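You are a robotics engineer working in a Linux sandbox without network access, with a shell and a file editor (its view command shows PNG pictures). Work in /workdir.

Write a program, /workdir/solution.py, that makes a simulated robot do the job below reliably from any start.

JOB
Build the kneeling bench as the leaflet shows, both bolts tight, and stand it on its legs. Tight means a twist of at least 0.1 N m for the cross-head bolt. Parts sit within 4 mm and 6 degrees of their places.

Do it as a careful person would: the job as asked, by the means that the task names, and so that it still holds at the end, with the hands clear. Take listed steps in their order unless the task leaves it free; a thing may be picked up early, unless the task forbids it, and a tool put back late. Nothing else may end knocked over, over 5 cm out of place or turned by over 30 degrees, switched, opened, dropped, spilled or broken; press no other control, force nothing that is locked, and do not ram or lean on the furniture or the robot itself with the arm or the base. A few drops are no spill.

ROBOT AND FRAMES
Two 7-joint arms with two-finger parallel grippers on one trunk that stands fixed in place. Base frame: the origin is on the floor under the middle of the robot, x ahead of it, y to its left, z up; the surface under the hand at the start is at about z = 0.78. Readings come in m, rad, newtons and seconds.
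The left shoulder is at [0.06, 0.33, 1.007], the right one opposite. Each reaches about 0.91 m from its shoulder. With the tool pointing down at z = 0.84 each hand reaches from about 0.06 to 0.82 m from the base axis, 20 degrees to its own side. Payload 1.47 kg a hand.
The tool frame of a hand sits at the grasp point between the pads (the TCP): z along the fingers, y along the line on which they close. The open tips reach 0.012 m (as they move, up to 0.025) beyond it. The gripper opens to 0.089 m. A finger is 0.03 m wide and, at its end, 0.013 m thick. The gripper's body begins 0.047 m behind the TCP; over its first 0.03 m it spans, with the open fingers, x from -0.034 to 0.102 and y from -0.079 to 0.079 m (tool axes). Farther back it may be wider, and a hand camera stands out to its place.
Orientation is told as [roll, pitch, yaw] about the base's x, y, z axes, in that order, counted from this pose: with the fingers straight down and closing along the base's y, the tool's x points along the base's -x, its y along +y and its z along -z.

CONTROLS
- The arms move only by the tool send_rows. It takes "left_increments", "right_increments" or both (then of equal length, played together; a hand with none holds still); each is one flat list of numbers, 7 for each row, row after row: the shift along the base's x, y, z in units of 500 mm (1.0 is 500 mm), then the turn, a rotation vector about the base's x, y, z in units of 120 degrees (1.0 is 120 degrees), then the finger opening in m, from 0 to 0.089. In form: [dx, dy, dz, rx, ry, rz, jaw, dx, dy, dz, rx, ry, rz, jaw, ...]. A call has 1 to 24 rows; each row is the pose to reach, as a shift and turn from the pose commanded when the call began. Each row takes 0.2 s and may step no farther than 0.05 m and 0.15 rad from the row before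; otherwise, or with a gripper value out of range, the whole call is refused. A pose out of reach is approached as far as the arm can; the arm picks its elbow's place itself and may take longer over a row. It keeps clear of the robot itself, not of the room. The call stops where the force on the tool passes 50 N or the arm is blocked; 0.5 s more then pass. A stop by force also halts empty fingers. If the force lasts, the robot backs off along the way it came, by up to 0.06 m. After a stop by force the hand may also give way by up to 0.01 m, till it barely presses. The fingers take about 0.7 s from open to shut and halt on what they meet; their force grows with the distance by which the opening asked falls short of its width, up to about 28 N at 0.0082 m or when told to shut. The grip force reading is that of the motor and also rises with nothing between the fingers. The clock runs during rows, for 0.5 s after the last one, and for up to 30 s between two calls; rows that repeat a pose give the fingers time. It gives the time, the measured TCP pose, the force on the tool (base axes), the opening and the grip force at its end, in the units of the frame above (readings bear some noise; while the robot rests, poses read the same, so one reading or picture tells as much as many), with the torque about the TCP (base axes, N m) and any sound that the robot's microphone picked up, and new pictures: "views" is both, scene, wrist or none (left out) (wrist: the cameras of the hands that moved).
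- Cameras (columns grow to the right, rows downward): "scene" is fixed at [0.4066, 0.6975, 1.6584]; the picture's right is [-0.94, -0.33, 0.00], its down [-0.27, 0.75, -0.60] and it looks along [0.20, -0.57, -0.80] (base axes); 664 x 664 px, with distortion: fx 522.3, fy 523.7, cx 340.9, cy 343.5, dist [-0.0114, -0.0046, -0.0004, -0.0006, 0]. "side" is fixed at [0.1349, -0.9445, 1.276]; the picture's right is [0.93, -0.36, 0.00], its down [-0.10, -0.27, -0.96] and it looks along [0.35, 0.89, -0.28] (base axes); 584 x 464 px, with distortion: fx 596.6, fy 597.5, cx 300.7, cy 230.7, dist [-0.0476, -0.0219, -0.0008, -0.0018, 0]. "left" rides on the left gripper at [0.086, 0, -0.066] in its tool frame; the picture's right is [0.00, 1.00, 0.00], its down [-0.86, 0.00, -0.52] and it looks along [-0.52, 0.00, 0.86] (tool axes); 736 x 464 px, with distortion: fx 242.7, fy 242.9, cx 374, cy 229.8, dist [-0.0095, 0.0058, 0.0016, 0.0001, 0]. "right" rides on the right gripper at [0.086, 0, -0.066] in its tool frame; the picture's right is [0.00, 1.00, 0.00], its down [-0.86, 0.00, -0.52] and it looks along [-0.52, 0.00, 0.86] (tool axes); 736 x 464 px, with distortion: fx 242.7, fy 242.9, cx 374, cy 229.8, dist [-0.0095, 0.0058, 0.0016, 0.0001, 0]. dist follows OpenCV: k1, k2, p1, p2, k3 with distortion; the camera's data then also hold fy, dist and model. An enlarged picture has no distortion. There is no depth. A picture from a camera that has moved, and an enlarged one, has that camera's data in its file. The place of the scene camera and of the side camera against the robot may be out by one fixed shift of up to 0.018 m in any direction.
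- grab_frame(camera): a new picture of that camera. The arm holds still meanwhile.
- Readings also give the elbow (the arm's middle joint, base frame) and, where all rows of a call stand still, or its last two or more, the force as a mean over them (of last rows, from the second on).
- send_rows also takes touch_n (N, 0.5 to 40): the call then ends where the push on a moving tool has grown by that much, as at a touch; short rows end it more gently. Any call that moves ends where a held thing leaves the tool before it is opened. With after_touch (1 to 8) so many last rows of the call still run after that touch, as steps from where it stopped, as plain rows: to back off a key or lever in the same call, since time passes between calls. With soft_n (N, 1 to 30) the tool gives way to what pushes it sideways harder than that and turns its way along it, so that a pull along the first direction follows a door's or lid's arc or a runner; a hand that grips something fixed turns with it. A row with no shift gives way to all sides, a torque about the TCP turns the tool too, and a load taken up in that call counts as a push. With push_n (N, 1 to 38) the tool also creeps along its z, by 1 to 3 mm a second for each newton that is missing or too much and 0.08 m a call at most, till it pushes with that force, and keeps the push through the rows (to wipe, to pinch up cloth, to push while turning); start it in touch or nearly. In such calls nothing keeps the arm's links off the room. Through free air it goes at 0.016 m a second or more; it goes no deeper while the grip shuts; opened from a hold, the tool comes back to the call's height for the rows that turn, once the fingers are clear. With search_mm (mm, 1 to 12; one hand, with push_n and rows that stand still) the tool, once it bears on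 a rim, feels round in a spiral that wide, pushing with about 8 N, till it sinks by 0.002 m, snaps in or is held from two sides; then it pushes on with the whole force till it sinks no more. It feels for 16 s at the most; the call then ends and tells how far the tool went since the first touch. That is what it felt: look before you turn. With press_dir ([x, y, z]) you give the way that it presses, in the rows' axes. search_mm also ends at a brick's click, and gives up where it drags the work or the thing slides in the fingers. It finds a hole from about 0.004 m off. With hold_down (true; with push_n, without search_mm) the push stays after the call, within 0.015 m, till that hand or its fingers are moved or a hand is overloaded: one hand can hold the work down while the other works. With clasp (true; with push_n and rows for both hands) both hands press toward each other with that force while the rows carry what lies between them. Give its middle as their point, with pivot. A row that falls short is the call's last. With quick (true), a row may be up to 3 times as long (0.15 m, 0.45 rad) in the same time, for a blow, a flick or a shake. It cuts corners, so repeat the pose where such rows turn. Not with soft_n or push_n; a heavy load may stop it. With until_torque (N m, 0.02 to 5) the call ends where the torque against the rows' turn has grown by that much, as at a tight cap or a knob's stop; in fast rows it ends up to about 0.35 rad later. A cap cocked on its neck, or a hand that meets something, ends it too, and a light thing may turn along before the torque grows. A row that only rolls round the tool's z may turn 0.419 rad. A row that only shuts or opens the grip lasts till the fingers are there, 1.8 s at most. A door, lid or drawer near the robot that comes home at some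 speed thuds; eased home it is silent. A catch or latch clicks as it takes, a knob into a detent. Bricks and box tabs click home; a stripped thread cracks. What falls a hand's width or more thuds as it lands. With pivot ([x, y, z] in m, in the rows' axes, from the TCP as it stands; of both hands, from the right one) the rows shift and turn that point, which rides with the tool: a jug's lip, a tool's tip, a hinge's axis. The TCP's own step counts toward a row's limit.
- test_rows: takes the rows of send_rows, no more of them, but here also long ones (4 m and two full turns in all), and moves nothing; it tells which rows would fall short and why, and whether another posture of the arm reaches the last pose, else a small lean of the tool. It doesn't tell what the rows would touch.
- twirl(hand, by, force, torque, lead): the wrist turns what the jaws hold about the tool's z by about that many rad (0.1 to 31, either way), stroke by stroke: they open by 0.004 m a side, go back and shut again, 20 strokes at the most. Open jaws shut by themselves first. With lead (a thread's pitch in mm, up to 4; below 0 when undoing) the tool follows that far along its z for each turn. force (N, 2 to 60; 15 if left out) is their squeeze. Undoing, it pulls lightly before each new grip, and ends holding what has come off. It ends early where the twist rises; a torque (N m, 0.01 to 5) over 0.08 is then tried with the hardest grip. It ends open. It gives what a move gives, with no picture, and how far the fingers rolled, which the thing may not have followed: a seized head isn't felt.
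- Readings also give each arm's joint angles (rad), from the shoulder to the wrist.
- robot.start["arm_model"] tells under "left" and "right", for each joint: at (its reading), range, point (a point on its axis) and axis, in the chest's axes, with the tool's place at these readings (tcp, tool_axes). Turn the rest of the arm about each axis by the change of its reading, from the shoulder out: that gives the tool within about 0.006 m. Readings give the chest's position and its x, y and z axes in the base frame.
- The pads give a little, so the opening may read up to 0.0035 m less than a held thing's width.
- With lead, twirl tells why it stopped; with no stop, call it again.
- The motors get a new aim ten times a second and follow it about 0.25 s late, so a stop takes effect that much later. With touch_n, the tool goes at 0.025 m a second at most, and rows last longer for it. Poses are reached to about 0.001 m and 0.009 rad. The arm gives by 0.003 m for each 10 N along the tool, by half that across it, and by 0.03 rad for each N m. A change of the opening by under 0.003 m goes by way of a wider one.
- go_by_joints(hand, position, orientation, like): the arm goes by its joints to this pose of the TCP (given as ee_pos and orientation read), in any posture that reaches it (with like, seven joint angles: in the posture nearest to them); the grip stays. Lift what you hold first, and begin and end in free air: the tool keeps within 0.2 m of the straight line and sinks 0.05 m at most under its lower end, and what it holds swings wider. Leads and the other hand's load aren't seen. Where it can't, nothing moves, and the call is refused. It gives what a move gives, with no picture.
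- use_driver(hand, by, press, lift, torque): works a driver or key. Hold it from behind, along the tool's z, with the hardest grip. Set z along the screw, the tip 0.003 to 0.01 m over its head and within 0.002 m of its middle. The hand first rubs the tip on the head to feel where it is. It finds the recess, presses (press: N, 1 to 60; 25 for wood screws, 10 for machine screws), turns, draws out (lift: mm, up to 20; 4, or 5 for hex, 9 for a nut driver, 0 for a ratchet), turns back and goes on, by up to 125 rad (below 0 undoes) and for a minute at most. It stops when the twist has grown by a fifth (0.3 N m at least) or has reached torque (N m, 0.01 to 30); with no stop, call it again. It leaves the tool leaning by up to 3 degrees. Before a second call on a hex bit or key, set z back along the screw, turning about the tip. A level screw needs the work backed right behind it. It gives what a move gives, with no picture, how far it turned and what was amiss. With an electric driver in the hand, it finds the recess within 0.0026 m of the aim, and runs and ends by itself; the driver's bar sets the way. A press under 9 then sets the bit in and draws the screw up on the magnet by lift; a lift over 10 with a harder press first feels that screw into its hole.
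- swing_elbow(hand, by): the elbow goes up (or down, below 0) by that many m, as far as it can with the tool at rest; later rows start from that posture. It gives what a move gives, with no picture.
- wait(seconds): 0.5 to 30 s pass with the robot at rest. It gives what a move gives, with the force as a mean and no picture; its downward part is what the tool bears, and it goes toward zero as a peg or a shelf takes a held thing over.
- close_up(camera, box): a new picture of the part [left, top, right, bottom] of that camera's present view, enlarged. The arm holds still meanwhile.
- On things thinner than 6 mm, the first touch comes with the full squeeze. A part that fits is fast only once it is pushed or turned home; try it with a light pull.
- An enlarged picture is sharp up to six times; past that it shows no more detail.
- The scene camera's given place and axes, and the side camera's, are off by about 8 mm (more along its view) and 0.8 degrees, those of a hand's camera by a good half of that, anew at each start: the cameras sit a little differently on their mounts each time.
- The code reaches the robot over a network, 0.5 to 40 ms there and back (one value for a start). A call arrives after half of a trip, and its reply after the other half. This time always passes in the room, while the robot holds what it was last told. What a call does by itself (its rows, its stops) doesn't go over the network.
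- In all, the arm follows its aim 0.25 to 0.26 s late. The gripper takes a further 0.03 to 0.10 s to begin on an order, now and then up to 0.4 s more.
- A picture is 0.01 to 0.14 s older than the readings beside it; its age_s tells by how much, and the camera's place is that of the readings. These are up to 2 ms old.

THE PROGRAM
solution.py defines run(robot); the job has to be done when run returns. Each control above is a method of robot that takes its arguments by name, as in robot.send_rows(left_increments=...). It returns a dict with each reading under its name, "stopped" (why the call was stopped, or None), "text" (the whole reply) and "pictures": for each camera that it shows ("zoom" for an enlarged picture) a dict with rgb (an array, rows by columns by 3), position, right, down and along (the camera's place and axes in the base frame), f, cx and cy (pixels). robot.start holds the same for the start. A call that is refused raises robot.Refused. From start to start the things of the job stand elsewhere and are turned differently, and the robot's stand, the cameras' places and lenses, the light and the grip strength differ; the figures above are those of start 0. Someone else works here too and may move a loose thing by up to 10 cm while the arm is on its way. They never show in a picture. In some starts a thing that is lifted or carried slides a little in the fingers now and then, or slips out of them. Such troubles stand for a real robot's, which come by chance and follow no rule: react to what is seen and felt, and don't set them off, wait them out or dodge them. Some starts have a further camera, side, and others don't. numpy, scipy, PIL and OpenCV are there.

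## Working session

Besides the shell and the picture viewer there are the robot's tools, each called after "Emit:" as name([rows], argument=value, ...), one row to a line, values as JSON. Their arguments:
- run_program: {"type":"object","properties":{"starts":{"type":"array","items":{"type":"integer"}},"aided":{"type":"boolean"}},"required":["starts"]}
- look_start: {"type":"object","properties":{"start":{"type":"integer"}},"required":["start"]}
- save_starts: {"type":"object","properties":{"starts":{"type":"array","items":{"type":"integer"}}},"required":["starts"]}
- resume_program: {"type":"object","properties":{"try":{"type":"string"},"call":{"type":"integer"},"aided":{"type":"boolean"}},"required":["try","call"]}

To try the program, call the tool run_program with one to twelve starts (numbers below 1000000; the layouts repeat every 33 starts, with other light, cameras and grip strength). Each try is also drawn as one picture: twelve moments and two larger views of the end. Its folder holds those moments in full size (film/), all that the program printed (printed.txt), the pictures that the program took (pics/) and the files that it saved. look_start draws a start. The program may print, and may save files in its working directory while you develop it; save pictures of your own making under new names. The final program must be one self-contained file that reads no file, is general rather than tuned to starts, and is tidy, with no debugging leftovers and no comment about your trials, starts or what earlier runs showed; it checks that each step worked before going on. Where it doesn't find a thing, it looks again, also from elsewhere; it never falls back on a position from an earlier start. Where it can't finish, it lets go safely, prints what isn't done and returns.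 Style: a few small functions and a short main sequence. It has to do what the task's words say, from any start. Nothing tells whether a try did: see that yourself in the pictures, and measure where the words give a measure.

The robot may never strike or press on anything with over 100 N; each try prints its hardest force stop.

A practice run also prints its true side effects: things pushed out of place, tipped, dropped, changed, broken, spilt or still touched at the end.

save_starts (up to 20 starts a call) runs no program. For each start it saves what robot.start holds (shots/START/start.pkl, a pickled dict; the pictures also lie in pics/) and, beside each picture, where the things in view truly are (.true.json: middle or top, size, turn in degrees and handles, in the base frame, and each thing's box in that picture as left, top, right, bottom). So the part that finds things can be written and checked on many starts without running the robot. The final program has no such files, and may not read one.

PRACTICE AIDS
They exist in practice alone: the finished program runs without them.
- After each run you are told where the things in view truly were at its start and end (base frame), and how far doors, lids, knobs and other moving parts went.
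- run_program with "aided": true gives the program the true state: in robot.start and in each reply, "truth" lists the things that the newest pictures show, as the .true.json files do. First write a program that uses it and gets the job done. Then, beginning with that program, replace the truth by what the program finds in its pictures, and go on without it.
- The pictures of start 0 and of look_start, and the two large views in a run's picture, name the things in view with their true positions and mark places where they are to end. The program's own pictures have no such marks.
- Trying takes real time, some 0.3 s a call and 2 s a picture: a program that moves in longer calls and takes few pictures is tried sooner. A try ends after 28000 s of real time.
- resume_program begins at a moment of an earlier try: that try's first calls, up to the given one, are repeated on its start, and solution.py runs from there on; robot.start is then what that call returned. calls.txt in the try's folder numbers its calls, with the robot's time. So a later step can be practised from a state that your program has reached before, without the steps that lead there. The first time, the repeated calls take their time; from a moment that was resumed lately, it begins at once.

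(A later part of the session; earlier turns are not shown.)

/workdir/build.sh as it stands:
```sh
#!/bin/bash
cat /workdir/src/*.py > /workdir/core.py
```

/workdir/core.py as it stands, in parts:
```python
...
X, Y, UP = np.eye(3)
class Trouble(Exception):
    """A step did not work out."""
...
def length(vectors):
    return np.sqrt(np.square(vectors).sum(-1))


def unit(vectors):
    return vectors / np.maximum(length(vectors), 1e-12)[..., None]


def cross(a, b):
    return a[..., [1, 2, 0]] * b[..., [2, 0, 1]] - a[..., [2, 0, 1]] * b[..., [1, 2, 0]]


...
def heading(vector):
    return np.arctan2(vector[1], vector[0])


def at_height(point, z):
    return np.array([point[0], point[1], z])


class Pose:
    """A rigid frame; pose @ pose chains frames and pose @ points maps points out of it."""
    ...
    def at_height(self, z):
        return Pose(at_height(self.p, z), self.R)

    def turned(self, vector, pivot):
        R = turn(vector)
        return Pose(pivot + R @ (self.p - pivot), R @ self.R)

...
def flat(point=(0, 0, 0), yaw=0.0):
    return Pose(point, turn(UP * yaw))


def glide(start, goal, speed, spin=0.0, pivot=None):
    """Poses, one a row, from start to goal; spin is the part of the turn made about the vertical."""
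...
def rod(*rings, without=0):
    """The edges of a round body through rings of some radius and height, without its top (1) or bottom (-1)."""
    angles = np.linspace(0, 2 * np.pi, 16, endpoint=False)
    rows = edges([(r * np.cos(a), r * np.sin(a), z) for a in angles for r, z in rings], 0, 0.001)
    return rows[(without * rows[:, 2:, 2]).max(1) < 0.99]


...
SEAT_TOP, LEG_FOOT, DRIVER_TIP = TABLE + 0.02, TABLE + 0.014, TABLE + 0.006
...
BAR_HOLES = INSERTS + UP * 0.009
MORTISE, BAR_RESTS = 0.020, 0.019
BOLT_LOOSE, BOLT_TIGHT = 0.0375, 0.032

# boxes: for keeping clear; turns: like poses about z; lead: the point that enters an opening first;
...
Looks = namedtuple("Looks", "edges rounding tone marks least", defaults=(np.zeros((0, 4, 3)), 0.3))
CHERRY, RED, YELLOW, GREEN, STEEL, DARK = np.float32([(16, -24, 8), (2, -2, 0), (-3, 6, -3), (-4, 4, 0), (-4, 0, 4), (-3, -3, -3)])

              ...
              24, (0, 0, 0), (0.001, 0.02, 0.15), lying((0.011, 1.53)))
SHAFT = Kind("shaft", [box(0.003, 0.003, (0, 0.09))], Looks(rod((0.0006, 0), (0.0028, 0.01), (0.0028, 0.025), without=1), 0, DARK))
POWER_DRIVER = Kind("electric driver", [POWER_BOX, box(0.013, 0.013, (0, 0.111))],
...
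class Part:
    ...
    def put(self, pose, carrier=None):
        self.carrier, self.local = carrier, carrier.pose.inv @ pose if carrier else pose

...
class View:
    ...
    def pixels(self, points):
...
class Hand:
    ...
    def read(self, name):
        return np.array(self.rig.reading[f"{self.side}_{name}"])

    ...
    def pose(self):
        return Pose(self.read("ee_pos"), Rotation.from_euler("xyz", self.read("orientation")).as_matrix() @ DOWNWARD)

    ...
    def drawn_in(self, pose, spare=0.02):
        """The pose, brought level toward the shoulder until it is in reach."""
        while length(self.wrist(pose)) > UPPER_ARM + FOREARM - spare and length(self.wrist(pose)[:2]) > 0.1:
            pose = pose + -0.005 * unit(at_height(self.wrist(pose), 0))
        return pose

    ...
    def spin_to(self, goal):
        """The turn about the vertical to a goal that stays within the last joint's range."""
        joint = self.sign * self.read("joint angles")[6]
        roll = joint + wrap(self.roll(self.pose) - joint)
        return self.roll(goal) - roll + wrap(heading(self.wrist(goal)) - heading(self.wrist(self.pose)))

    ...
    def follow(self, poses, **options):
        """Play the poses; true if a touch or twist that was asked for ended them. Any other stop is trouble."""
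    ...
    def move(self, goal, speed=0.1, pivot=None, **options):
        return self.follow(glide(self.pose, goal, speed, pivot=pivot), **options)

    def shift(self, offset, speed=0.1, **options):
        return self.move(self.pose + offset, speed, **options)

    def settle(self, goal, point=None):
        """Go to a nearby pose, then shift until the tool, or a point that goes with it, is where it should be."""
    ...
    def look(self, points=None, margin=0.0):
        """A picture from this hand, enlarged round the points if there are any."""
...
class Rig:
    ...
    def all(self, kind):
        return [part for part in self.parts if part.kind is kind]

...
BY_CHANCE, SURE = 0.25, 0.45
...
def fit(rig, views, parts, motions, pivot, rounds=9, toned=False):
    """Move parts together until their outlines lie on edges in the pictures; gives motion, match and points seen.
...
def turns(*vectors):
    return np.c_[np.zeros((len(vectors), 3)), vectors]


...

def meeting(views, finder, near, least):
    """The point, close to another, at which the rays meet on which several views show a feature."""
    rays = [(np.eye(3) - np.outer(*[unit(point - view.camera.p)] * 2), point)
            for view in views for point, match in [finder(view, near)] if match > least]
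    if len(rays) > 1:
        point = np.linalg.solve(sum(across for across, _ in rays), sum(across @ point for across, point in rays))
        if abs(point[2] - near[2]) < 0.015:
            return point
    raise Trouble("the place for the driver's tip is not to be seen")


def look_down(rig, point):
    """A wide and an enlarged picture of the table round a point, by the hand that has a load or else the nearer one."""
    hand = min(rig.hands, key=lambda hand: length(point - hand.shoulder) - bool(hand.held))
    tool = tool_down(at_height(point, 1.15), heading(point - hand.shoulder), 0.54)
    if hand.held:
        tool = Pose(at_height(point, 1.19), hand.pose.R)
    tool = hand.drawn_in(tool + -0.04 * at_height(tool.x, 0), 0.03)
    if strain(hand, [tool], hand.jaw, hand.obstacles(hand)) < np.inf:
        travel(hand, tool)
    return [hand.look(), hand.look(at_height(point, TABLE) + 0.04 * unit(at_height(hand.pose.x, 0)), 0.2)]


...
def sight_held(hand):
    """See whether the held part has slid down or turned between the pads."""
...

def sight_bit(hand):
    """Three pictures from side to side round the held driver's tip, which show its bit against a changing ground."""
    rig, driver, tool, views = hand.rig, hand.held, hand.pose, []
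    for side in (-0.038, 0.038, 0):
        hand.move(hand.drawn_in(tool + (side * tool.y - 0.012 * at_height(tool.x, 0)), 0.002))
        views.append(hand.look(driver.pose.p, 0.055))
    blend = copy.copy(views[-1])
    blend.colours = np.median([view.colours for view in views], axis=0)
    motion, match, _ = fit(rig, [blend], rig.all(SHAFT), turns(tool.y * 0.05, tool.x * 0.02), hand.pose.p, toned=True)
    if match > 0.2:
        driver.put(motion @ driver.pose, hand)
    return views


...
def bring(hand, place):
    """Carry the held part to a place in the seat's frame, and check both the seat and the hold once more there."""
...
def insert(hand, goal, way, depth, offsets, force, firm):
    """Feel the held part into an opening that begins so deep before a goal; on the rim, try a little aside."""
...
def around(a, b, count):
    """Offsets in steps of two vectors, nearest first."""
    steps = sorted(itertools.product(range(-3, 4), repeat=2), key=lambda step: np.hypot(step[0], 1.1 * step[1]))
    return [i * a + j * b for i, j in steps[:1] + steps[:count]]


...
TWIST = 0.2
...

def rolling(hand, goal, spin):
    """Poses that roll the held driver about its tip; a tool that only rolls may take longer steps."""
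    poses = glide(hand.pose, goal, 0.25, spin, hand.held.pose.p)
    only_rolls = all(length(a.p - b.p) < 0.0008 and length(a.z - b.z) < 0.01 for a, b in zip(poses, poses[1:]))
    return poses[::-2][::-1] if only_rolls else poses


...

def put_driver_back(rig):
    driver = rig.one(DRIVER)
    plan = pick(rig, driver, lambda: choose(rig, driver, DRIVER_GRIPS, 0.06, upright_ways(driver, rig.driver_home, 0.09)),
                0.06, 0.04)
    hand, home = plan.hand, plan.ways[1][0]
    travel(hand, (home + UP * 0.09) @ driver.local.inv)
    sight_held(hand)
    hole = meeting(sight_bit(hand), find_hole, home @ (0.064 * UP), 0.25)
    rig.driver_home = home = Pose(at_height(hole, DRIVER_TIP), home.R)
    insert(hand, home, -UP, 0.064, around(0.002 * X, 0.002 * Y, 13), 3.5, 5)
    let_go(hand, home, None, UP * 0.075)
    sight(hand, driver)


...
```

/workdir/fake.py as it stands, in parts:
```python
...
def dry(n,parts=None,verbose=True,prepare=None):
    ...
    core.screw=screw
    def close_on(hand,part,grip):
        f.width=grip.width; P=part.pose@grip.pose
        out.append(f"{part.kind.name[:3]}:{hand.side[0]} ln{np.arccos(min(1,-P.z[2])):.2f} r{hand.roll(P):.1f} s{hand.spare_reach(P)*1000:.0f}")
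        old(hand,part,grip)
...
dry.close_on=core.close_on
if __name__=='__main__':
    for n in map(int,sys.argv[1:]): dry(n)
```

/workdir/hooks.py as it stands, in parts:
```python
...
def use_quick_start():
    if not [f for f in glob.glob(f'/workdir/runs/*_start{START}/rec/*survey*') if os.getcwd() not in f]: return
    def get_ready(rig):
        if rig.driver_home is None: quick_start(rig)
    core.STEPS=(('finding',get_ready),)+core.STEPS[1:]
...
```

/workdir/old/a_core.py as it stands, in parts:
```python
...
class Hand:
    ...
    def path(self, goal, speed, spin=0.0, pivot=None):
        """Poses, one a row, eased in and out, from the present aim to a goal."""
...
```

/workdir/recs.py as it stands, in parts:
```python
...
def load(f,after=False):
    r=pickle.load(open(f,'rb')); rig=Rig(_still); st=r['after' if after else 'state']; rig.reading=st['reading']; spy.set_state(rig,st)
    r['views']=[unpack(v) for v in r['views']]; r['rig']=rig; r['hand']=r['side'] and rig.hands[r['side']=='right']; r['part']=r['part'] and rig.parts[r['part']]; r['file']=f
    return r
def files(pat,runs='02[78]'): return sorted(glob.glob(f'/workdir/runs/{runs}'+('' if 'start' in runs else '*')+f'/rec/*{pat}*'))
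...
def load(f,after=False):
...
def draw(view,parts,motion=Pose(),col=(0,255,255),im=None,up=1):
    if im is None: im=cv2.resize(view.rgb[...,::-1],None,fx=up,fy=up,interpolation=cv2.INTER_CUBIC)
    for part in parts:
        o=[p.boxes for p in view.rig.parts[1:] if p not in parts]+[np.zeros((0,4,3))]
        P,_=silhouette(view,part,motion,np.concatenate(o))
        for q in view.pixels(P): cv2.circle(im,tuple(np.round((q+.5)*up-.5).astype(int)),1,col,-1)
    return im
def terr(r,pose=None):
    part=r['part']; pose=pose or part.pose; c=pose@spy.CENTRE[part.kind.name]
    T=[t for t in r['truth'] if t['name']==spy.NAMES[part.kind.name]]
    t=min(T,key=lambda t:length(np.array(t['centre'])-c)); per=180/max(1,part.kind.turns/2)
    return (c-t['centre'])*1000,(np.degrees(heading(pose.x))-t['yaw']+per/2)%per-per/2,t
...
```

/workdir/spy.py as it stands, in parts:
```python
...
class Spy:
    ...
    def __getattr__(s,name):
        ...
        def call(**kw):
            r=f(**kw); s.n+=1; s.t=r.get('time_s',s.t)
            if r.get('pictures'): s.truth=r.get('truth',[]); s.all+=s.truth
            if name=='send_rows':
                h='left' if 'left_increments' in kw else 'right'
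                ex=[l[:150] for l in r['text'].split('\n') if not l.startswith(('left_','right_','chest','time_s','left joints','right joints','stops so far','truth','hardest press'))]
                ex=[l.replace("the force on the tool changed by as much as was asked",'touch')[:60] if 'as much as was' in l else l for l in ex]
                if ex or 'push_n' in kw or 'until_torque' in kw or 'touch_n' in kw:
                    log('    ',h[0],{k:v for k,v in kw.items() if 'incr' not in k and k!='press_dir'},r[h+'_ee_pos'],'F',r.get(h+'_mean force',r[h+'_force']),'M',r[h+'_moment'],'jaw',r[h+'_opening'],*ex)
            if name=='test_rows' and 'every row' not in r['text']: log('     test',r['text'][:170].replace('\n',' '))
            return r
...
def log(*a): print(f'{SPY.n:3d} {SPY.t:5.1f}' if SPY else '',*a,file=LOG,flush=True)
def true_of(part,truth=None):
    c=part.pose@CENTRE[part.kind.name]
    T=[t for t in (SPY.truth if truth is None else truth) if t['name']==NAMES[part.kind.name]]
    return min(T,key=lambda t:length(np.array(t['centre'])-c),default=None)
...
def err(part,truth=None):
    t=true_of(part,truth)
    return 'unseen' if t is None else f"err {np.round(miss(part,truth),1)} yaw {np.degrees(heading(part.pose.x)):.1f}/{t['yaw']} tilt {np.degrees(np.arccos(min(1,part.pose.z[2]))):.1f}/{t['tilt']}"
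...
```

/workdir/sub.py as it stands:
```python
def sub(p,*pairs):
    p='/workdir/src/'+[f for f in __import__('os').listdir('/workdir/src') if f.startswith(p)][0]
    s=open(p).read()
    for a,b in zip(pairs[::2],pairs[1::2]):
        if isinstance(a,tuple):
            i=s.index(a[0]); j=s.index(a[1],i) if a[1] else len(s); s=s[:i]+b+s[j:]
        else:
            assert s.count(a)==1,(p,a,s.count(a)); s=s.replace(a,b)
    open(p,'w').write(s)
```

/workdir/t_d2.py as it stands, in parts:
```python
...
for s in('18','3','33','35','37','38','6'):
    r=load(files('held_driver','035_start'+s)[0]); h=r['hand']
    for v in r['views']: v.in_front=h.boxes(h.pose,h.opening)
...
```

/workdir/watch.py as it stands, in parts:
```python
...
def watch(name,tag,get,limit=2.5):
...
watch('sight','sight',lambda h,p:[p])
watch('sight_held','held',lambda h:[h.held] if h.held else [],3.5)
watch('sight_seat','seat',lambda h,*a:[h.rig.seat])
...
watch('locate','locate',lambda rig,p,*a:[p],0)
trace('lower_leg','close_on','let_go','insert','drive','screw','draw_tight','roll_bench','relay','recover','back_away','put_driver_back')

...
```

View /workdir/pics/m.png

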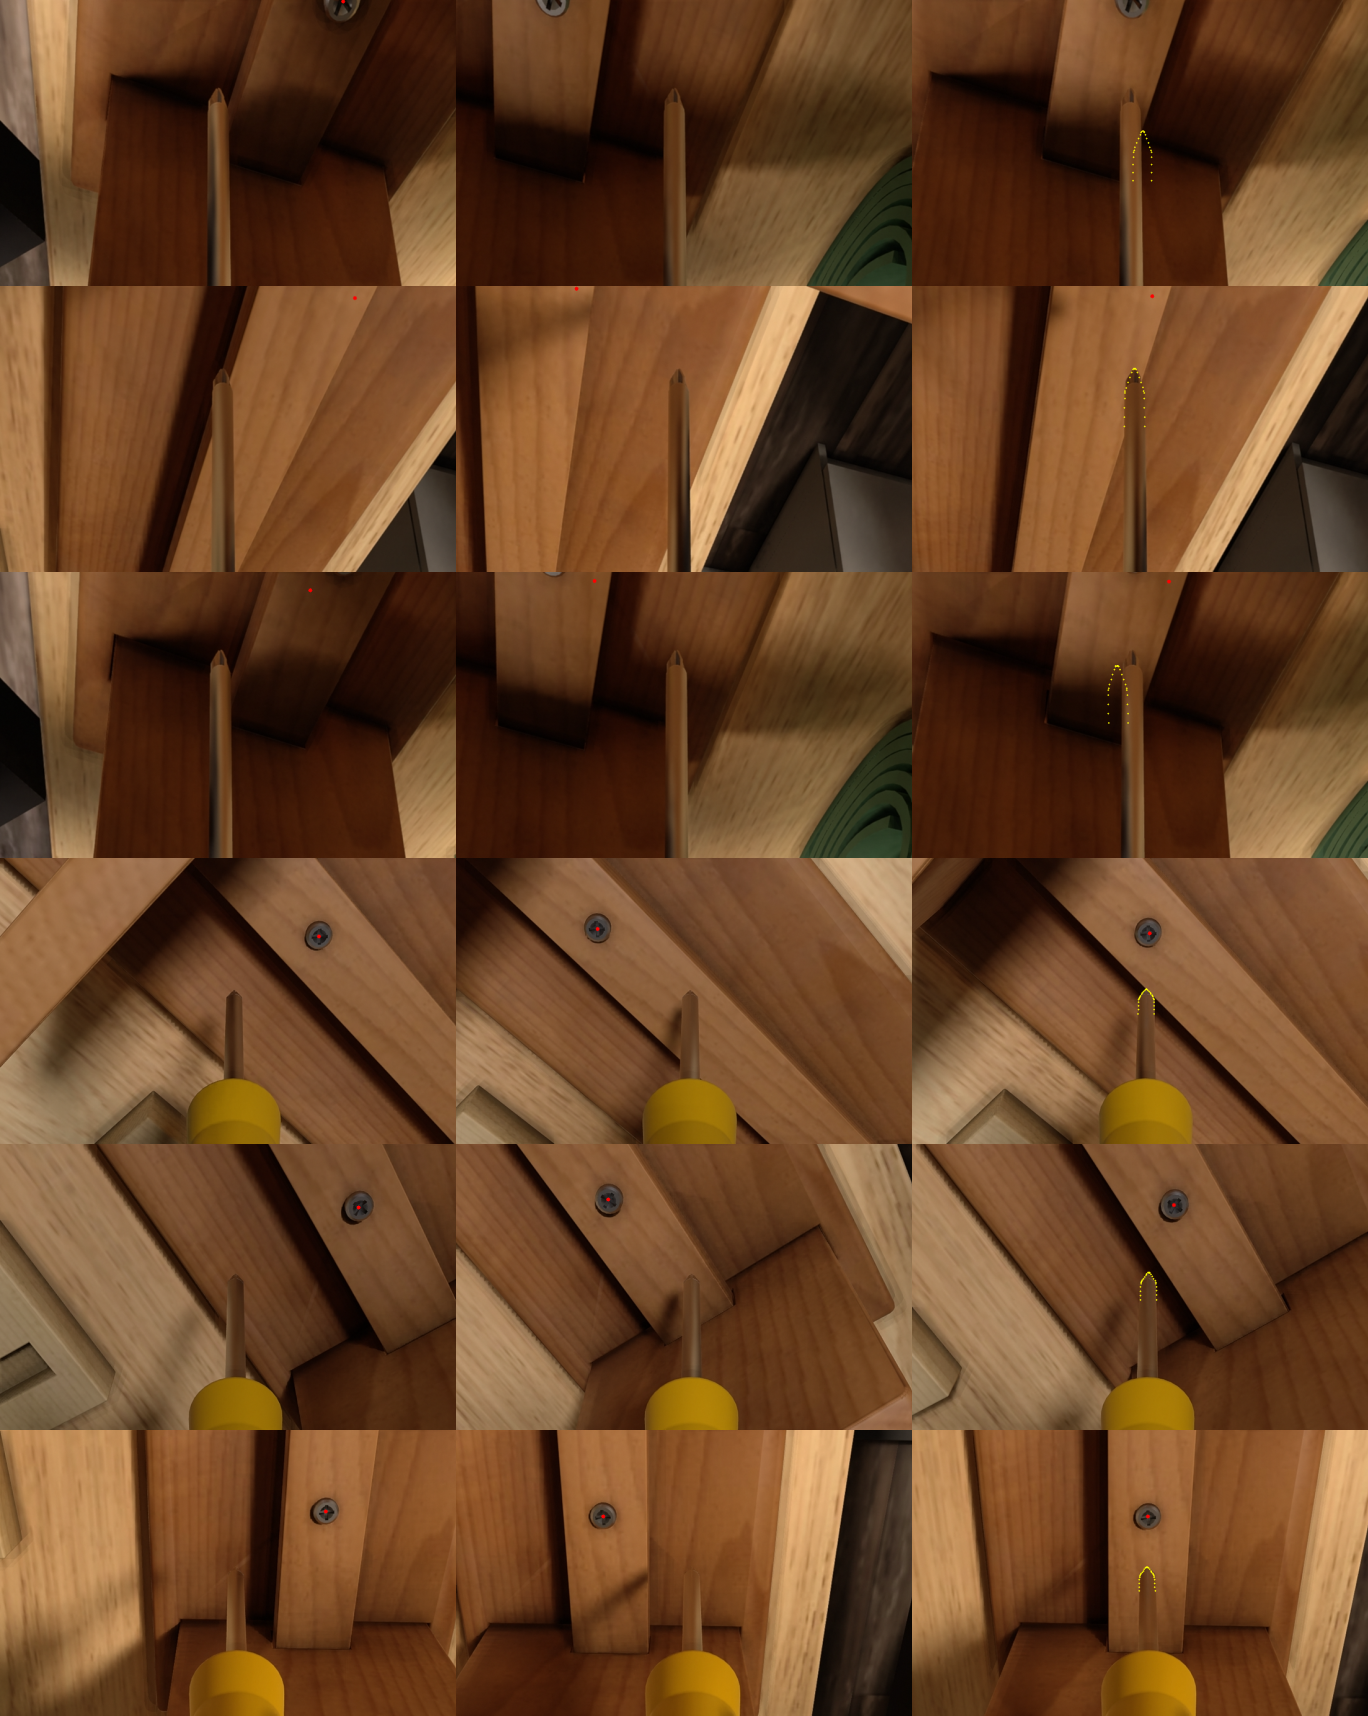

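```bash
cd /workdir && cat > t_bit.py <<'EOF'
from recs import *
import sys,copy
F=files('bit_driver','042_start73')+files('bit_driver','045')+files('bit_driver','046')
def run(r,mode):
    rig=r['rig']; h=r['hand']; d=r['part']; tool=h.pose; views=r['views']
    def cp(c): v=copy.copy(views[-1]); v.colours=c; return v
    med=cp(np.median([v.colours for v in views],axis=0)); each=[cp(v.colours) for v in views]
    V,toned={'med':([med],True),'each':(each,False),'all':(each+[med],False),'medu':([med],False),'mean':([cp(np.mean([v.colours for v in views],axis=0))],False)}[mode]
    m,q,_=fit(rig,V,rig.all(SHAFT),turns(tool.y*.05,tool.x*.02),tool.p,toned=toned)
    return m,q,med
if __name__=='__main__':
    modes=sys.argv[1:]; tiles=[]
    for k,f in enumerate(F):
        r=load(f); r['rig'].reading=load(f,True)['rig'].reading; d=r['part']; out=[]; res=[run(r,m) for m in modes]
        ref=np.median([m@d.pose.p for m,q,v in res],axis=0); v=res[0][2]; px=[v.pixels(m@d.pose.p) for m,q,_ in res]; c=np.median(px,axis=0).round().astype(int)
        bad=max(length(m@d.pose.p-ref) for m,q,_ in res)>.0009
        if bad: print(k,f[14:25],f[-18:-15],*[f"{mo} {length(m@d.pose.p-ref)*1000:.1f}/{q:.2f}" for mo,(m,q,_) in zip(modes,res)])
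        if bad:
            im=np.hstack([cv2.resize(x.rgb[c[1]-50:c[1]+70,c[0]-35:c[0]+35,::-1],None,fx=1.5,fy=1.5) for x in r['views']])
            for p,col in zip(px,[(0,0,255),(0,255,0),(255,100,0),(255,255,255),(0,255,255)]): cv2.circle(im,tuple(((p-c+[175,50])*1.5).round().astype(int)),2,col,-1)
            cv2.putText(im,str(k),(3,14),0,.5,(0,255,255)); tiles.append(im)
    print(len(F))
    while len(tiles)%4: tiles.append(tiles[0]*0)
    cv2.imwrite('pics/m.png',np.vstack([np.hstack(tiles[i:i+4]) for i in range(0,len(tiles),4)]))
EOF
OMP_NUM_THREADS=1 python t_bit.py med each all mean
```

```text
19 045_start3/ 089 med 0.0/0.47 each 0.0/0.63 all 0.0/0.64 mean 6.5/0.26
23 045_start37 054 med 1.0/0.43 each 0.2/0.58 all 0.2/0.60 mean 0.1/0.44
41 046_start10 045 med 0.1/0.46 each 0.1/0.63 all 0.1/0.64 mean 1.3/0.43
53 046_start10 091 med 4.4/0.36 each 0.1/0.64 all 0.1/0.66 mean 0.1/0.48
54 046_start85 043 med 13.5/0.25 each 0.0/0.63 all 0.0/0.65 mean 0.1/0.53
55 046_start85 046 med 0.1/0.50 each 0.0/0.63 all 0.0/0.65 mean 5.8/0.40
58 046_start85 059 med 6.5/0.31 each 0.0/0.64 all 0.0/0.65 mean 0.1/0.53
60 046_start85 069 med 12.6/0.28 each 0.1/0.65 all 0.1/0.67 mean 0.1/0.54
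62
```

View /workdir/pics/m.png

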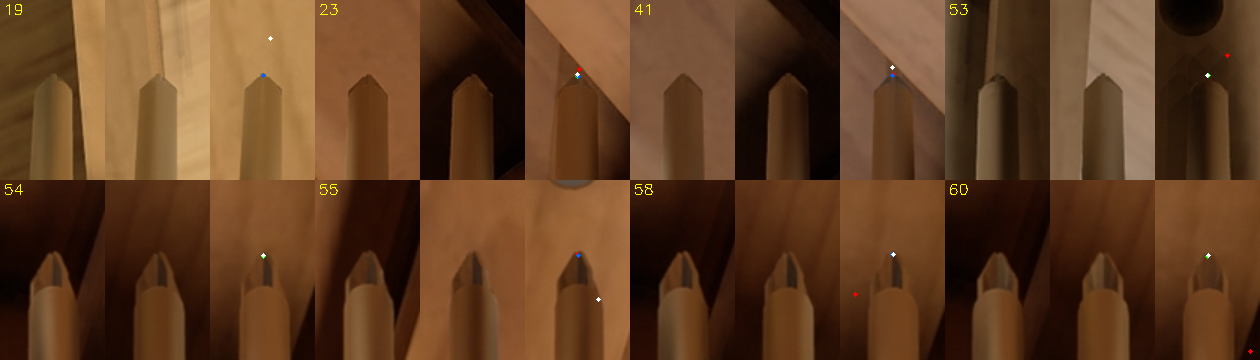

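```bash
cd /workdir && cat > t_x.py <<'EOF'
from recs import *
rows=[]
for f in ['046_start108/rec/044','046_start104/rec/044','046_start85/rec/042']:
    r=load(glob.glob('runs/'+f+'*')[0]); rig=r['rig']; d=r['part']; e=terr(r)[0]; print(e)
    v=r['views'][0]
    d.put(d.pose+-e/1000,d.carrier)
    im=draw(v,[d]+rig.all(SHAFT),up=3); P=v.pixels(d.pose@[[0,0,0],[0,0,.2]])*3; x=int(P[:,0].mean())
    rows.append(im[:1392,x-220:x+220][250:1250])
cv2.imwrite('pics/m.png',np.hstack(rows))
EOF
OMP_NUM_THREADS=1 python t_x.py
```

```text
[1.54 1.42 2.91]
[ 0.94 -0.05  0.5 ]
[ 0.54  0.18 -0.64]
```

View /workdir/pics/m.png

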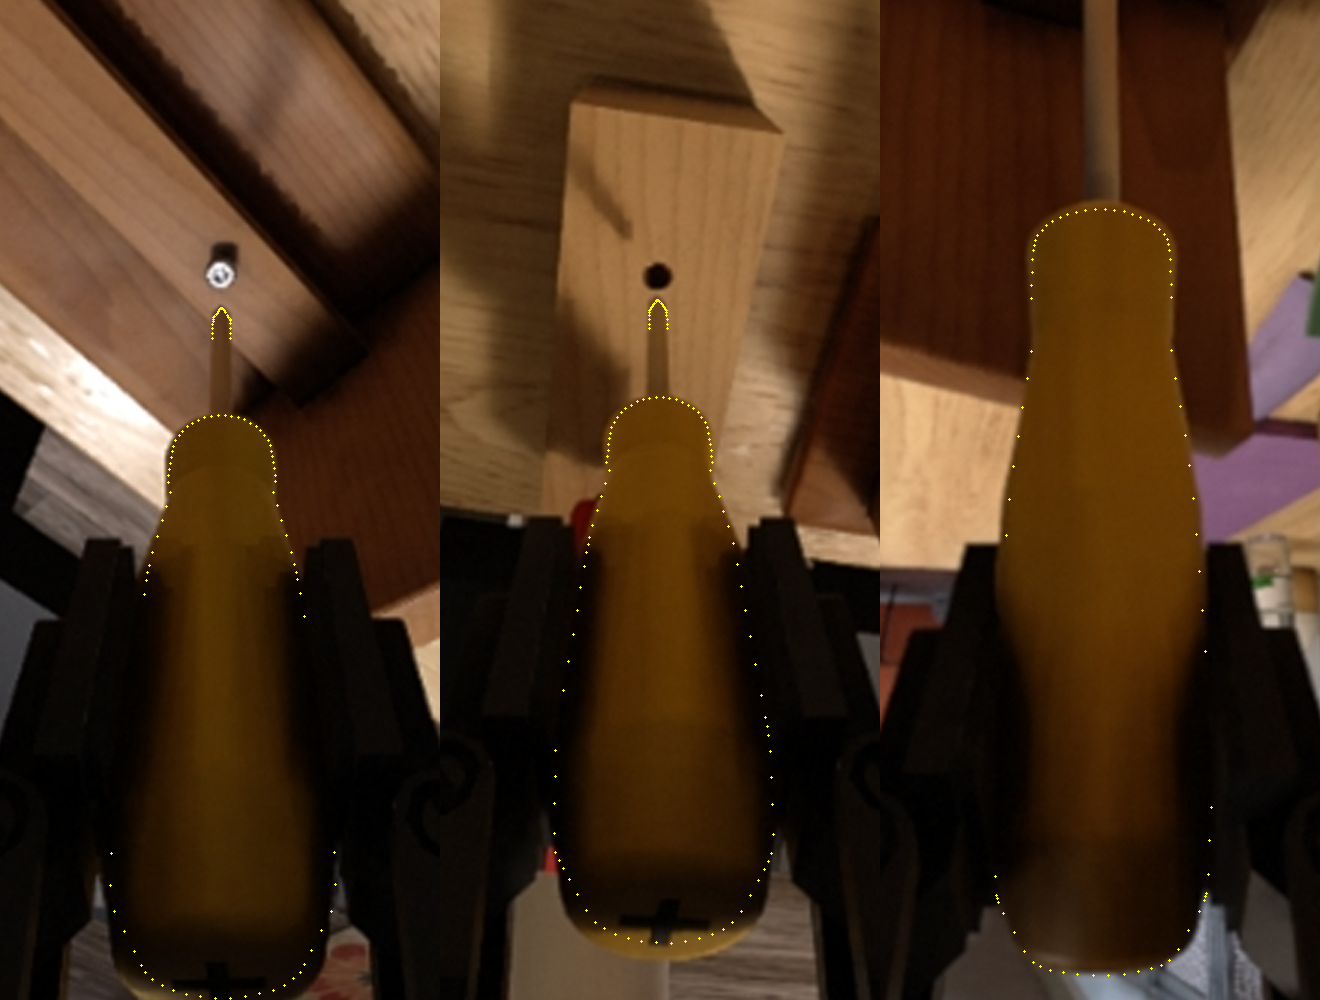

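```bash
cd /workdir && cat > /tmp/p.py <<'EOF'
from sub import sub
sub('b', "rod((0.0115, 0.09), (0.0115, 0.1), without=1)", "rod((0.0117, 0.0892), (0.0117, 0.1), without=1)",
    "(0.0145, 0.168), (0.013, 0.183), (0.009, 0.189)", "(0.0145, 0.168), (0.0138, 0.185), (0.011, 0.19)")
EOF
python /tmp/p.py; ./build.sh; cat > t_x.py <<'EOF'
from recs import *
import sys
out=[]
for f in (files('held_driver','042_start73')+files('held_driver','045_start3')+files('held_driver','045_start37')+files('held_driver','046'))[int(sys.argv[1])::4]:
    r=load(f); rig=r['rig']; h=r['hand']; d=r['part']; V=list(r['views']); h.look=lambda *a:V.pop(0)
    d.put(d.pose+-UP*terr(r)[0][2]/1000,h)
    Q=[]; ol=core.likeliest
    def lk(*a): x=ol(*a); Q.append(x); return x
    core.likeliest=lk
    try: sight_held(h)
    except Trouble: pass
    core.likeliest=ol
    e=terr(r)[0]; out.append(f"{e[2]:.1f}/{length(e[:2]):.0f}/{Q[0][0]*100:.0f}/{Q[0][1]}")
print(*out)
EOF
export OMP_NUM_THREADS=1; (python t_x.py 0 & python t_x.py 1; wait)
```

```text
0.4/0/70/4 -0.4/0/69/5 0.2/0/69/7 -0.0/0/75/3 -0.5/0/75/6 -0.9/0/70/5 -1.7/1/70/3 -0.0/0/70/6 -2.0/1/62/6 -2.0/1/66/4 -0.0/1/71/3 -1.8/0/69/5 0.7/1/69/3 0.9/0/71/5 -0.3/0/68/6 1.3/1/74/5 3.6/1/69/6 -2.3/2/66/3 1.6/1/72/4 -1.1/3/61/6 -1.7/2/70/7 -1.5/2/67/6
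0.7/0/69/4 -0.4/0/73/5 -0.1/0/64/3 -0.0/0/73/3 -0.9/0/74/6 -1.1/1/74/6 -1.9/1/73/3 0.1/0/69/6 -1.1/1/64/6 -2.7/1/62/4 -0.8/1/70/6 -1.4/0/71/4 0.6/0/67/4 -0.2/0/72/4 -0.4/0/66/4 1.4/0/72/5 3.6/1/71/3 3.0/2/70/4 1.6/1/70/3 -1.8/2/62/5 -1.6/2/66/6 -0.9/2/65/7 -2.1/4/58/3
```

```bash
cd /workdir && cat > /tmp/p.py <<'EOF'
from sub import sub
sub('b', """MORTISE, BAR_RESTS = 0.020, 0.019
BOLT_LOOSE, BOLT_TIGHT = 0.0375, 0.032
""", """MORTISE, BAR_RESTS, BAR_TOP, BOLT_LOOSE, RECESS = 0.020, 0.019, 0.028, 0.0375, 0.0028
""",
"""CHERRY, RED, YELLOW, GREEN, STEEL, DARK = np.float32([(16, -24, 8), (2, -2, 0), (-3, 6, -3), (-4, 4, 0), (-4, 0, 4), (-3, -3, -3)])""",
"""CHERRY, RED, YELLOW, GREEN, STEEL = np.float32([(16, -24, 8), (2, -2, 0), (-3, 6, -3), (-4, 4, 0), (-4, 0, 4)])""",
"without=1), 0, DARK))", "without=1), 0, STEEL))")
sub('f', ("def meeting(", "def look_down"), '''def agreed(views, finder, near, least):
    """Where several views agree on a feature, close to a point and at its height."""
    points = [point for view in views for point, match in [finder(view, near)] if match > least]
    if len(points) < 2 or np.ptp(points, axis=0).max() > 0.006:
        raise Trouble("the place for the driver's tip is not to be seen")
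    return np.mean(points, axis=0)


''', ("def sight_bit(", None), '''def sight_tip(hand):
    """Find the held driver's shiny tip against three different grounds; gives the pictures, which also show what is below."""
    rig, driver, tool, views = hand.rig, hand.held, hand.pose, []
    for side in (-0.038, 0.038, 0):
        hand.move(hand.drawn_in(tool + (side * tool.y - 0.012 * at_height(tool.x, 0)), 0.002))
        views.append(hand.look(driver.pose @ [0.01 * UP, -0.03 * UP], 0.045))
    riding = [copy.copy(views[-1]) for _ in views]
    for rider, view in zip(riding, views):
        rider.colours = view.colours
    motion, match, _ = fit(rig, riding, rig.all(SHAFT), turns(tool.y * 0.05, tool.x * 0.02), hand.pose.p)
    if match > SURE:
        driver.put(motion @ driver.pose, hand)
    return views
''')
sub('g', ("def rolling(", "def put_driver_back"), '''def rolling(start, goal, spin, pivot):
    """Poses that roll the tool about a pivot; a tool that only rolls about itself may take longer steps."""
    poses = glide(start, goal, 0.25, spin, pivot)
    only_rolls = all(length(a.p - b.p) < 0.0008 and length(a.z - b.z) < 0.01 for a, b in zip(poses, poses[1:]))
    return poses[::-2][::-1] if only_rolls else poses


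def centre_on(hand, bolt):
    """Share between the driver and the bolt the error by which the recess has drawn the tip aside; gives that error."""
    miss = at_height(hand.held.pose.p - bolt.pose.p, 0)
    hand.held.put(hand.held.pose + -miss / 2, hand)
    bolt.put(bolt.pose + miss / 2, bolt.carrier)
    return miss


def turn_driver(hand, bolt, angle, wait=1, **options):
    """Press the held driver on a bolt, giving way to its recess, and turn it clockwise."""
    start = hand.pose + centre_on(hand, bolt)
    poses = rolling(start, start.turned(-UP * angle, bolt.pose.p), -angle, bolt.pose.p)
    return hand.follow([start] * wait + poses + poses[-1:], push_n=12, press_dir=list(-UP), **options)


def draw_tight(hand, bolt):
    """Turn on in small steps until the twist is reached, then ease back so that the tip comes free; true if it was."""
    twist = lambda: (hand.read("moment") + cross(hand.pose.p - hand.held.pose.p, hand.read("force")))[2]
    for _ in range(8):
        if twist() < TWIST:
            turn_driver(hand, bolt, 0.07, 2)
    tight = twist() >= TWIST
    for _ in range(6):
        if twist() > 0.05:
            turn_driver(hand, bolt, -0.04, 2)
    return tight


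def screw(hand, bolt, yaw):
    """Half turns with the driver, for as long as its tip stays on the bolt and the bolt sinks; true once it is tight."""
    driver, heights = hand.held, []
    over_bar = lambda: driver.pose.p[2] - SEAT_TOP - BAR_TOP
    while len(heights) < 5 or (heights[-5] - heights[-1] > 0.0007 and len(heights) < 20):
        above = flat(bolt.pose.p + UP * 0.004, yaw) @ driver.local.inv
        hand.follow(rolling(hand.pose, above, hand.spin_to(above), driver.pose.p))
        hand.settle(above, above @ driver.local.p)
        for angle, wait in ((0.8, 4), (np.pi - 0.8, 1)):
            if turn_driver(hand, bolt, angle, wait, until_torque=0.12) and over_bar() > -0.002 and draw_tight(hand, bolt):
                return over_bar() < 0.003
            if over_bar() < 0.0003 or length((driver.pose.p - bolt.pose.p)[:2]) > 0.005:
                return False
        centre_on(hand, bolt)
        heights.append(driver.pose.p[2])
        bolt.put(bolt.pose.at_height(min(bolt.pose.p[2], heights[-1] + RECESS)), bolt.carrier)
        hand.shift(UP * 0.011, 0.06)
    return False


def feel_tip(hand, bolt):
    """Touch the bar beside a bolt with the held driver, which tells how far down its tip is."""
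    driver, spot = hand.held, hand.rig.seat.pose @ [0.7 * bolt.local.p[0], 0, BAR_TOP]
    hand.shift(spot + UP * 0.02 - driver.pose.p)
    if not hand.shift(-UP * 0.03, 0.025, touch_n=3):
        raise Trouble("the driver's tip does not meet the bar")
    driver.put(driver.pose.at_height(spot[2]), hand)
    hand.shift(UP * 0.025)
    hand.shift(bolt.pose.p + UP * 0.025 - driver.pose.p)


def drive(hand, bolt):
    """Drive a bolt until the twist is felt with its head down on the bar."""
    yaw = heading(hand.held.pose.x)
    for offset in around(0.002 * unit(at_height(hand.pose.x, 0)), 0.0018 * hand.pose.y, 5):
        feel_tip(hand, bolt)
        bolt.put(Pose(agreed(sight_tip(hand), find_head, bolt.pose.p, 0.4) + offset, bolt.pose.R), bolt.carrier)
        tight = screw(hand, bolt, yaw)
        hand.shift(UP * (bolt.pose.p[2] + 0.03 - hand.held.pose.p[2]), 0.05)
        if tight:
            return
        sight_held(hand)
        bring(hand, hand.rig.seat.pose.inv @ flat(bolt.pose.p + UP * 0.03, yaw))
    raise Trouble("a bolt does not draw tight")


''', "hole = meeting(sight_bit(hand), find_hole", "hole = agreed(sight_tip(hand), find_hole")
EOF
python /tmp/p.py; ./build.sh; grep -n "BOLT_TIGHT\|DARK\|sight_bit\|sight_bolt\|meeting" core.py watch.py hooks.py fake.py spy.py
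```

```text
watch.py:45:watch('sight_bit','bit',lambda h:[h.held],3)
watch.py:46:watch('sight_bolt','bolt',lambda h,b:[b,h.held],3)
fake.py:60:    core.Hand.raise_elbow=lambda s:None; core.refit=lambda *a,**k:1.; core.seat_stays=lambda h:True; core.find_in_bench=lambda *a:True; core.sight_bit=lambda h:0; core.meeting=lambda v,f,near,l:near
fake.py:61:    def sight_bolt(hand,bolt):
fake.py:64:        bolt.put(bolt.pose.at_height(SEAT_TOP+BOLT_TIGHT),rig.seat)
fake.py:65:    core.sight_bolt=sight_bolt
```

```bash
cd /workdir && cat > /tmp/p.py <<'EOF'
from sub import sub
sub('g', """        sight_held(hand)
        bring(hand, hand.rig""", "        bring(hand, hand.rig")
s=open('watch.py').read()
s=s.replace("""watch('sight_bit','bit',lambda h:[h.held],3)
watch('sight_bolt','bolt',lambda h,b:[b,h.held],3)
""","""watch('sight_tip','bit',lambda h:[h.held],6)
""").replace("""lambda h:[h.held] if h.held else [],3.5)""","""lambda h:[h.held] if h.held else [],5)""").replace("'drive','screw'","'drive','feel_tip','screw'")
s+='''
old_turn=core.turn_driver
def turn_(h,b,angle,*a,**k):
    r=old_turn(h,b,angle,*a,**k); d=h.held
    log('STROKE',round(angle,2),r,'miss',((d.pose.p-b.pose.p)*1000)[:2].round(1),'over bar',round((d.pose.p[2]-.828)*1000,1),'aim',b.pose.p,'tip',(d.local.p*1000).round(1),'F',h.read('force'),'M',h.read('moment'))
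    return r
core.turn_driver=turn_
old_screw=core.screw
def screw_(h,b,*a):
    log('SCREW from',err(b),err(h.held)); r=old_screw(h,b,*a); h.look(); log('SCREW',r,err(b),err(h.held)); t=true_of(b); builtins.print('screw',r,t and t['centre'][2],end='; ')
    return r
core.screw=screw_
'''
open('watch.py','w').write(s)
s=open('spy.py').read()
s=s.replace("if ex or 'push_n' in kw or 'until_torque' in kw or 'touch_n' in kw:","if ex or 'touch_n' in kw:")
open('spy.py','w').write(s)
s=open('fake.py').read()
i=s.index('    def sight_bolt'); j=s.index('    def close_on')
s=s[:i]+'''    def sight_tip(hand):
        tool=hand.pose
        for side in (-.038,.038,0): hand.move(hand.drawn_in(tool+(side*tool.y-.012*at_height(tool.x,0)),.002))
    core.sight_tip=sight_tip; core.feel_tip=lambda h,b:0
    def screw(hand,bolt,yaw):
        G=flat(bolt.pose.p,yaw)@hand.held.local.inv; hand.follow(glide(hand.pose,G,.2,hand.spin_to(G))); turn_driver(hand,bolt,np.pi); return True
    core.screw=screw
'''+s[j:]
s=s.replace("core.sight_bit=lambda h:0; core.meeting=","core.agreed=")
open('fake.py','w').write(s)
EOF
python /tmp/p.py; ./build.sh; cat > solution.py <<'EOF'
import sys; sys.path.insert(0,'/workdir')
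import hooks
hooks.use_quick_start()
from spy import run
EOF
OMP_NUM_THREADS=1 timeout 500 python fake.py 19 3; grep -n "#38 inspect seat" runs/046_start85/log.txt; grep -n "inspect seat" runs/046_start108/log.txt runs/046_start104/log.txt | cut -c1-80
```

```text
19 ok t=427 calls=216 cpu=12 
3 ok t=453 calls=229 cpu=10 
119:260 340.5 #38 inspect seat moved 1.4 err [0.5 0.1 0. ] yaw 41.6/-138.0 tilt 0.0/0 q [0.64, 0.57] max 0.64 
runs/046_start108/log.txt:27:115 159.9 #8 inspect seat moved 1.9 err [-0.2  0.1 
runs/046_start108/log.txt:45:150 206.8 #14 inspect seat moved 0.8 err [-0.   0.1
runs/046_start108/log.txt:69:213 316.1 #23 inspect seat moved 0.3 err [-0.1  0.3
runs/046_start108/log.txt:83:240 353.9 #26 inspect seat moved 0.5 err [-0.   0.8
runs/046_start108/log.txt:90:260 381.2 #28 inspect seat moved 0.7 err [0.7 0.8 0
runs/046_start108/log.txt:104:290 415.4 #34 inspect seat moved 1.3 err [-0.5  1.
runs/046_start108/log.txt:119:320 453.2 #40 inspect seat moved 1.0 err [0.5 1.2 
runs/046_start108/log.txt:299:680 993.5 #79 inspect seat moved 16.5 err [ 0.  -0
runs/046_start104/log.txt:28:122 178.0 #8 inspect seat moved 1.5 err [0.1 0.1 0.
runs/046_start104/log.txt:47:161 227.5 #14 inspect seat moved 1.9 err [0.2 0.2 0
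runs/046_start104/log.txt:54:185 259.6 #19 inspect seat moved 0.8 err [0.9 0.2 0
runs/046_start104/log.txt:73:231 340.3 #25 inspect seat moved 0.2 err [0.8 0.1 0
runs/046_start104/log.txt:86:257 376.3 #28 inspect seat moved 0.0 err [0.8 0.1 0
runs/046_start104/log.txt:93:278 404.2 #30 inspect seat moved 0.8 err [-0.1  0.9
runs/046_start104/log.txt:107:311 446.7 #36 inspect seat moved 1.5 err [-0.1 -0.
runs/046_start104/log.txt:122:341 484.2 #42 inspect seat moved 0.7 err [-0.1  0.
```

```bash
cd /workdir && grep -H "left the tool" runs/0[2-4]*/log.txt | grep -v PRINT | cut -c1-170; ls runs | awk -F_start '$1>=25{print $2}' | sort -n | uniq -c | tr '\n' ' '
```

```text
runs/022_start1/log.txt: 61 108.9      r {} [0.3128, -0.3369, 0.9757] F [-0.3, -0.7, -0.9] M [-0.01, -0.01, 0.01] jaw 0.0003 stopped in row 23 (right hand): the held thin
runs/022_start1/log.txt:core.Trouble: the right arm stopped: stopped in row 23 (right hand): the held thing left the tool; the commanded pose is now the measured one
runs/028_start4/log.txt:185 306.2      r {} [0.6882, -0.0179, 0.8682] F [-0.3, -1.0, -0.2] M [0.06, -0.04, 0.0] jaw 0.0 stopped in row 6 (right hand): the held thing left
runs/028_start4/log.txt:core.Trouble: the right arm stopped: stopped in row 6 (right hand): the held thing left the tool; the commanded pose is now the measured one
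runs/028_start5/log.txt:296 467.6      r {} [0.3766, 0.0517, 0.8666] F [0.4, -0.3, 0.6] M [-0.03, -0.01, -0.02] jaw 0.0002 stopped in row 9 (right hand): the held thing l
runs/028_start5/log.txt:core.Trouble: the right arm stopped: stopped in row 9 (right hand): the held thing left the tool; the commanded pose is now the measured one
runs/028_start8/log.txt:101 163.4      l {} [0.5137, 0.26, 1.0244] F [1.0, 0.0, -0.5] M [0.04, 0.0, 0.01] jaw 0.0002 heard: thud stopped in row 15 (left hand): the held t
runs/028_start8/log.txt:core.Trouble: the left arm stopped: stopped in row 15 (left hand): the held thing left the tool; the commanded pose is now the measured one
runs/035_start34/log.txt:155 252.4      l {} [0.5812, 0.0206, 0.8837] F [0.0, -0.8, -0.4] M [0.05, -0.04, 0.02] jaw 0.0 stopped in row 8 (left hand): the held thing left 
runs/037_start68/log.txt:169 247.4      l {} [0.5428, 0.2793, 0.9776] F [-0.7, -0.8, 2.2] M [0.04, 0.02, -0.01] jaw 0.0 stopped in row 9 (left hand): the held thing left 
runs/037_start71/log.txt:495 670.6      r {} [0.3906, 0.0528, 0.8775] F [-0.5, 0.3, 0.0] M [0.01, -0.05, 0.02] jaw 0.0003 stopped in row 23 (right hand): the held thing l
runs/038_start40/log.txt: 90 120.8      l {} [0.7114, 0.3795, 0.9519] F [-0.8, 0.7, 1.7] M [-0.04, -0.01, 0.0] jaw 0.0002 stopped in row 8 (left hand): the held thing lef
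runs/038_start71/log.txt: 92 113.5      l {} [0.4653, -0.059, 0.884] F [-1.1, -0.7, 0.5] M [0.1, -0.07, 0.03] jaw 0.0 stopped in row 10 (left hand): the held thing left t
      1 0       1 1       1 2       9 3       1 4       1 5       7 6       1 7       1 8       1 9       1 10       4 11       1 12       1 13       1 14       1 15       2 16       1 17       3 18       3 19       2 33       2 34       1 35       3 37       1 38       2 40       1 67       2 68       2 71       6 73       1 83       6 85       1 104       1 108 
```

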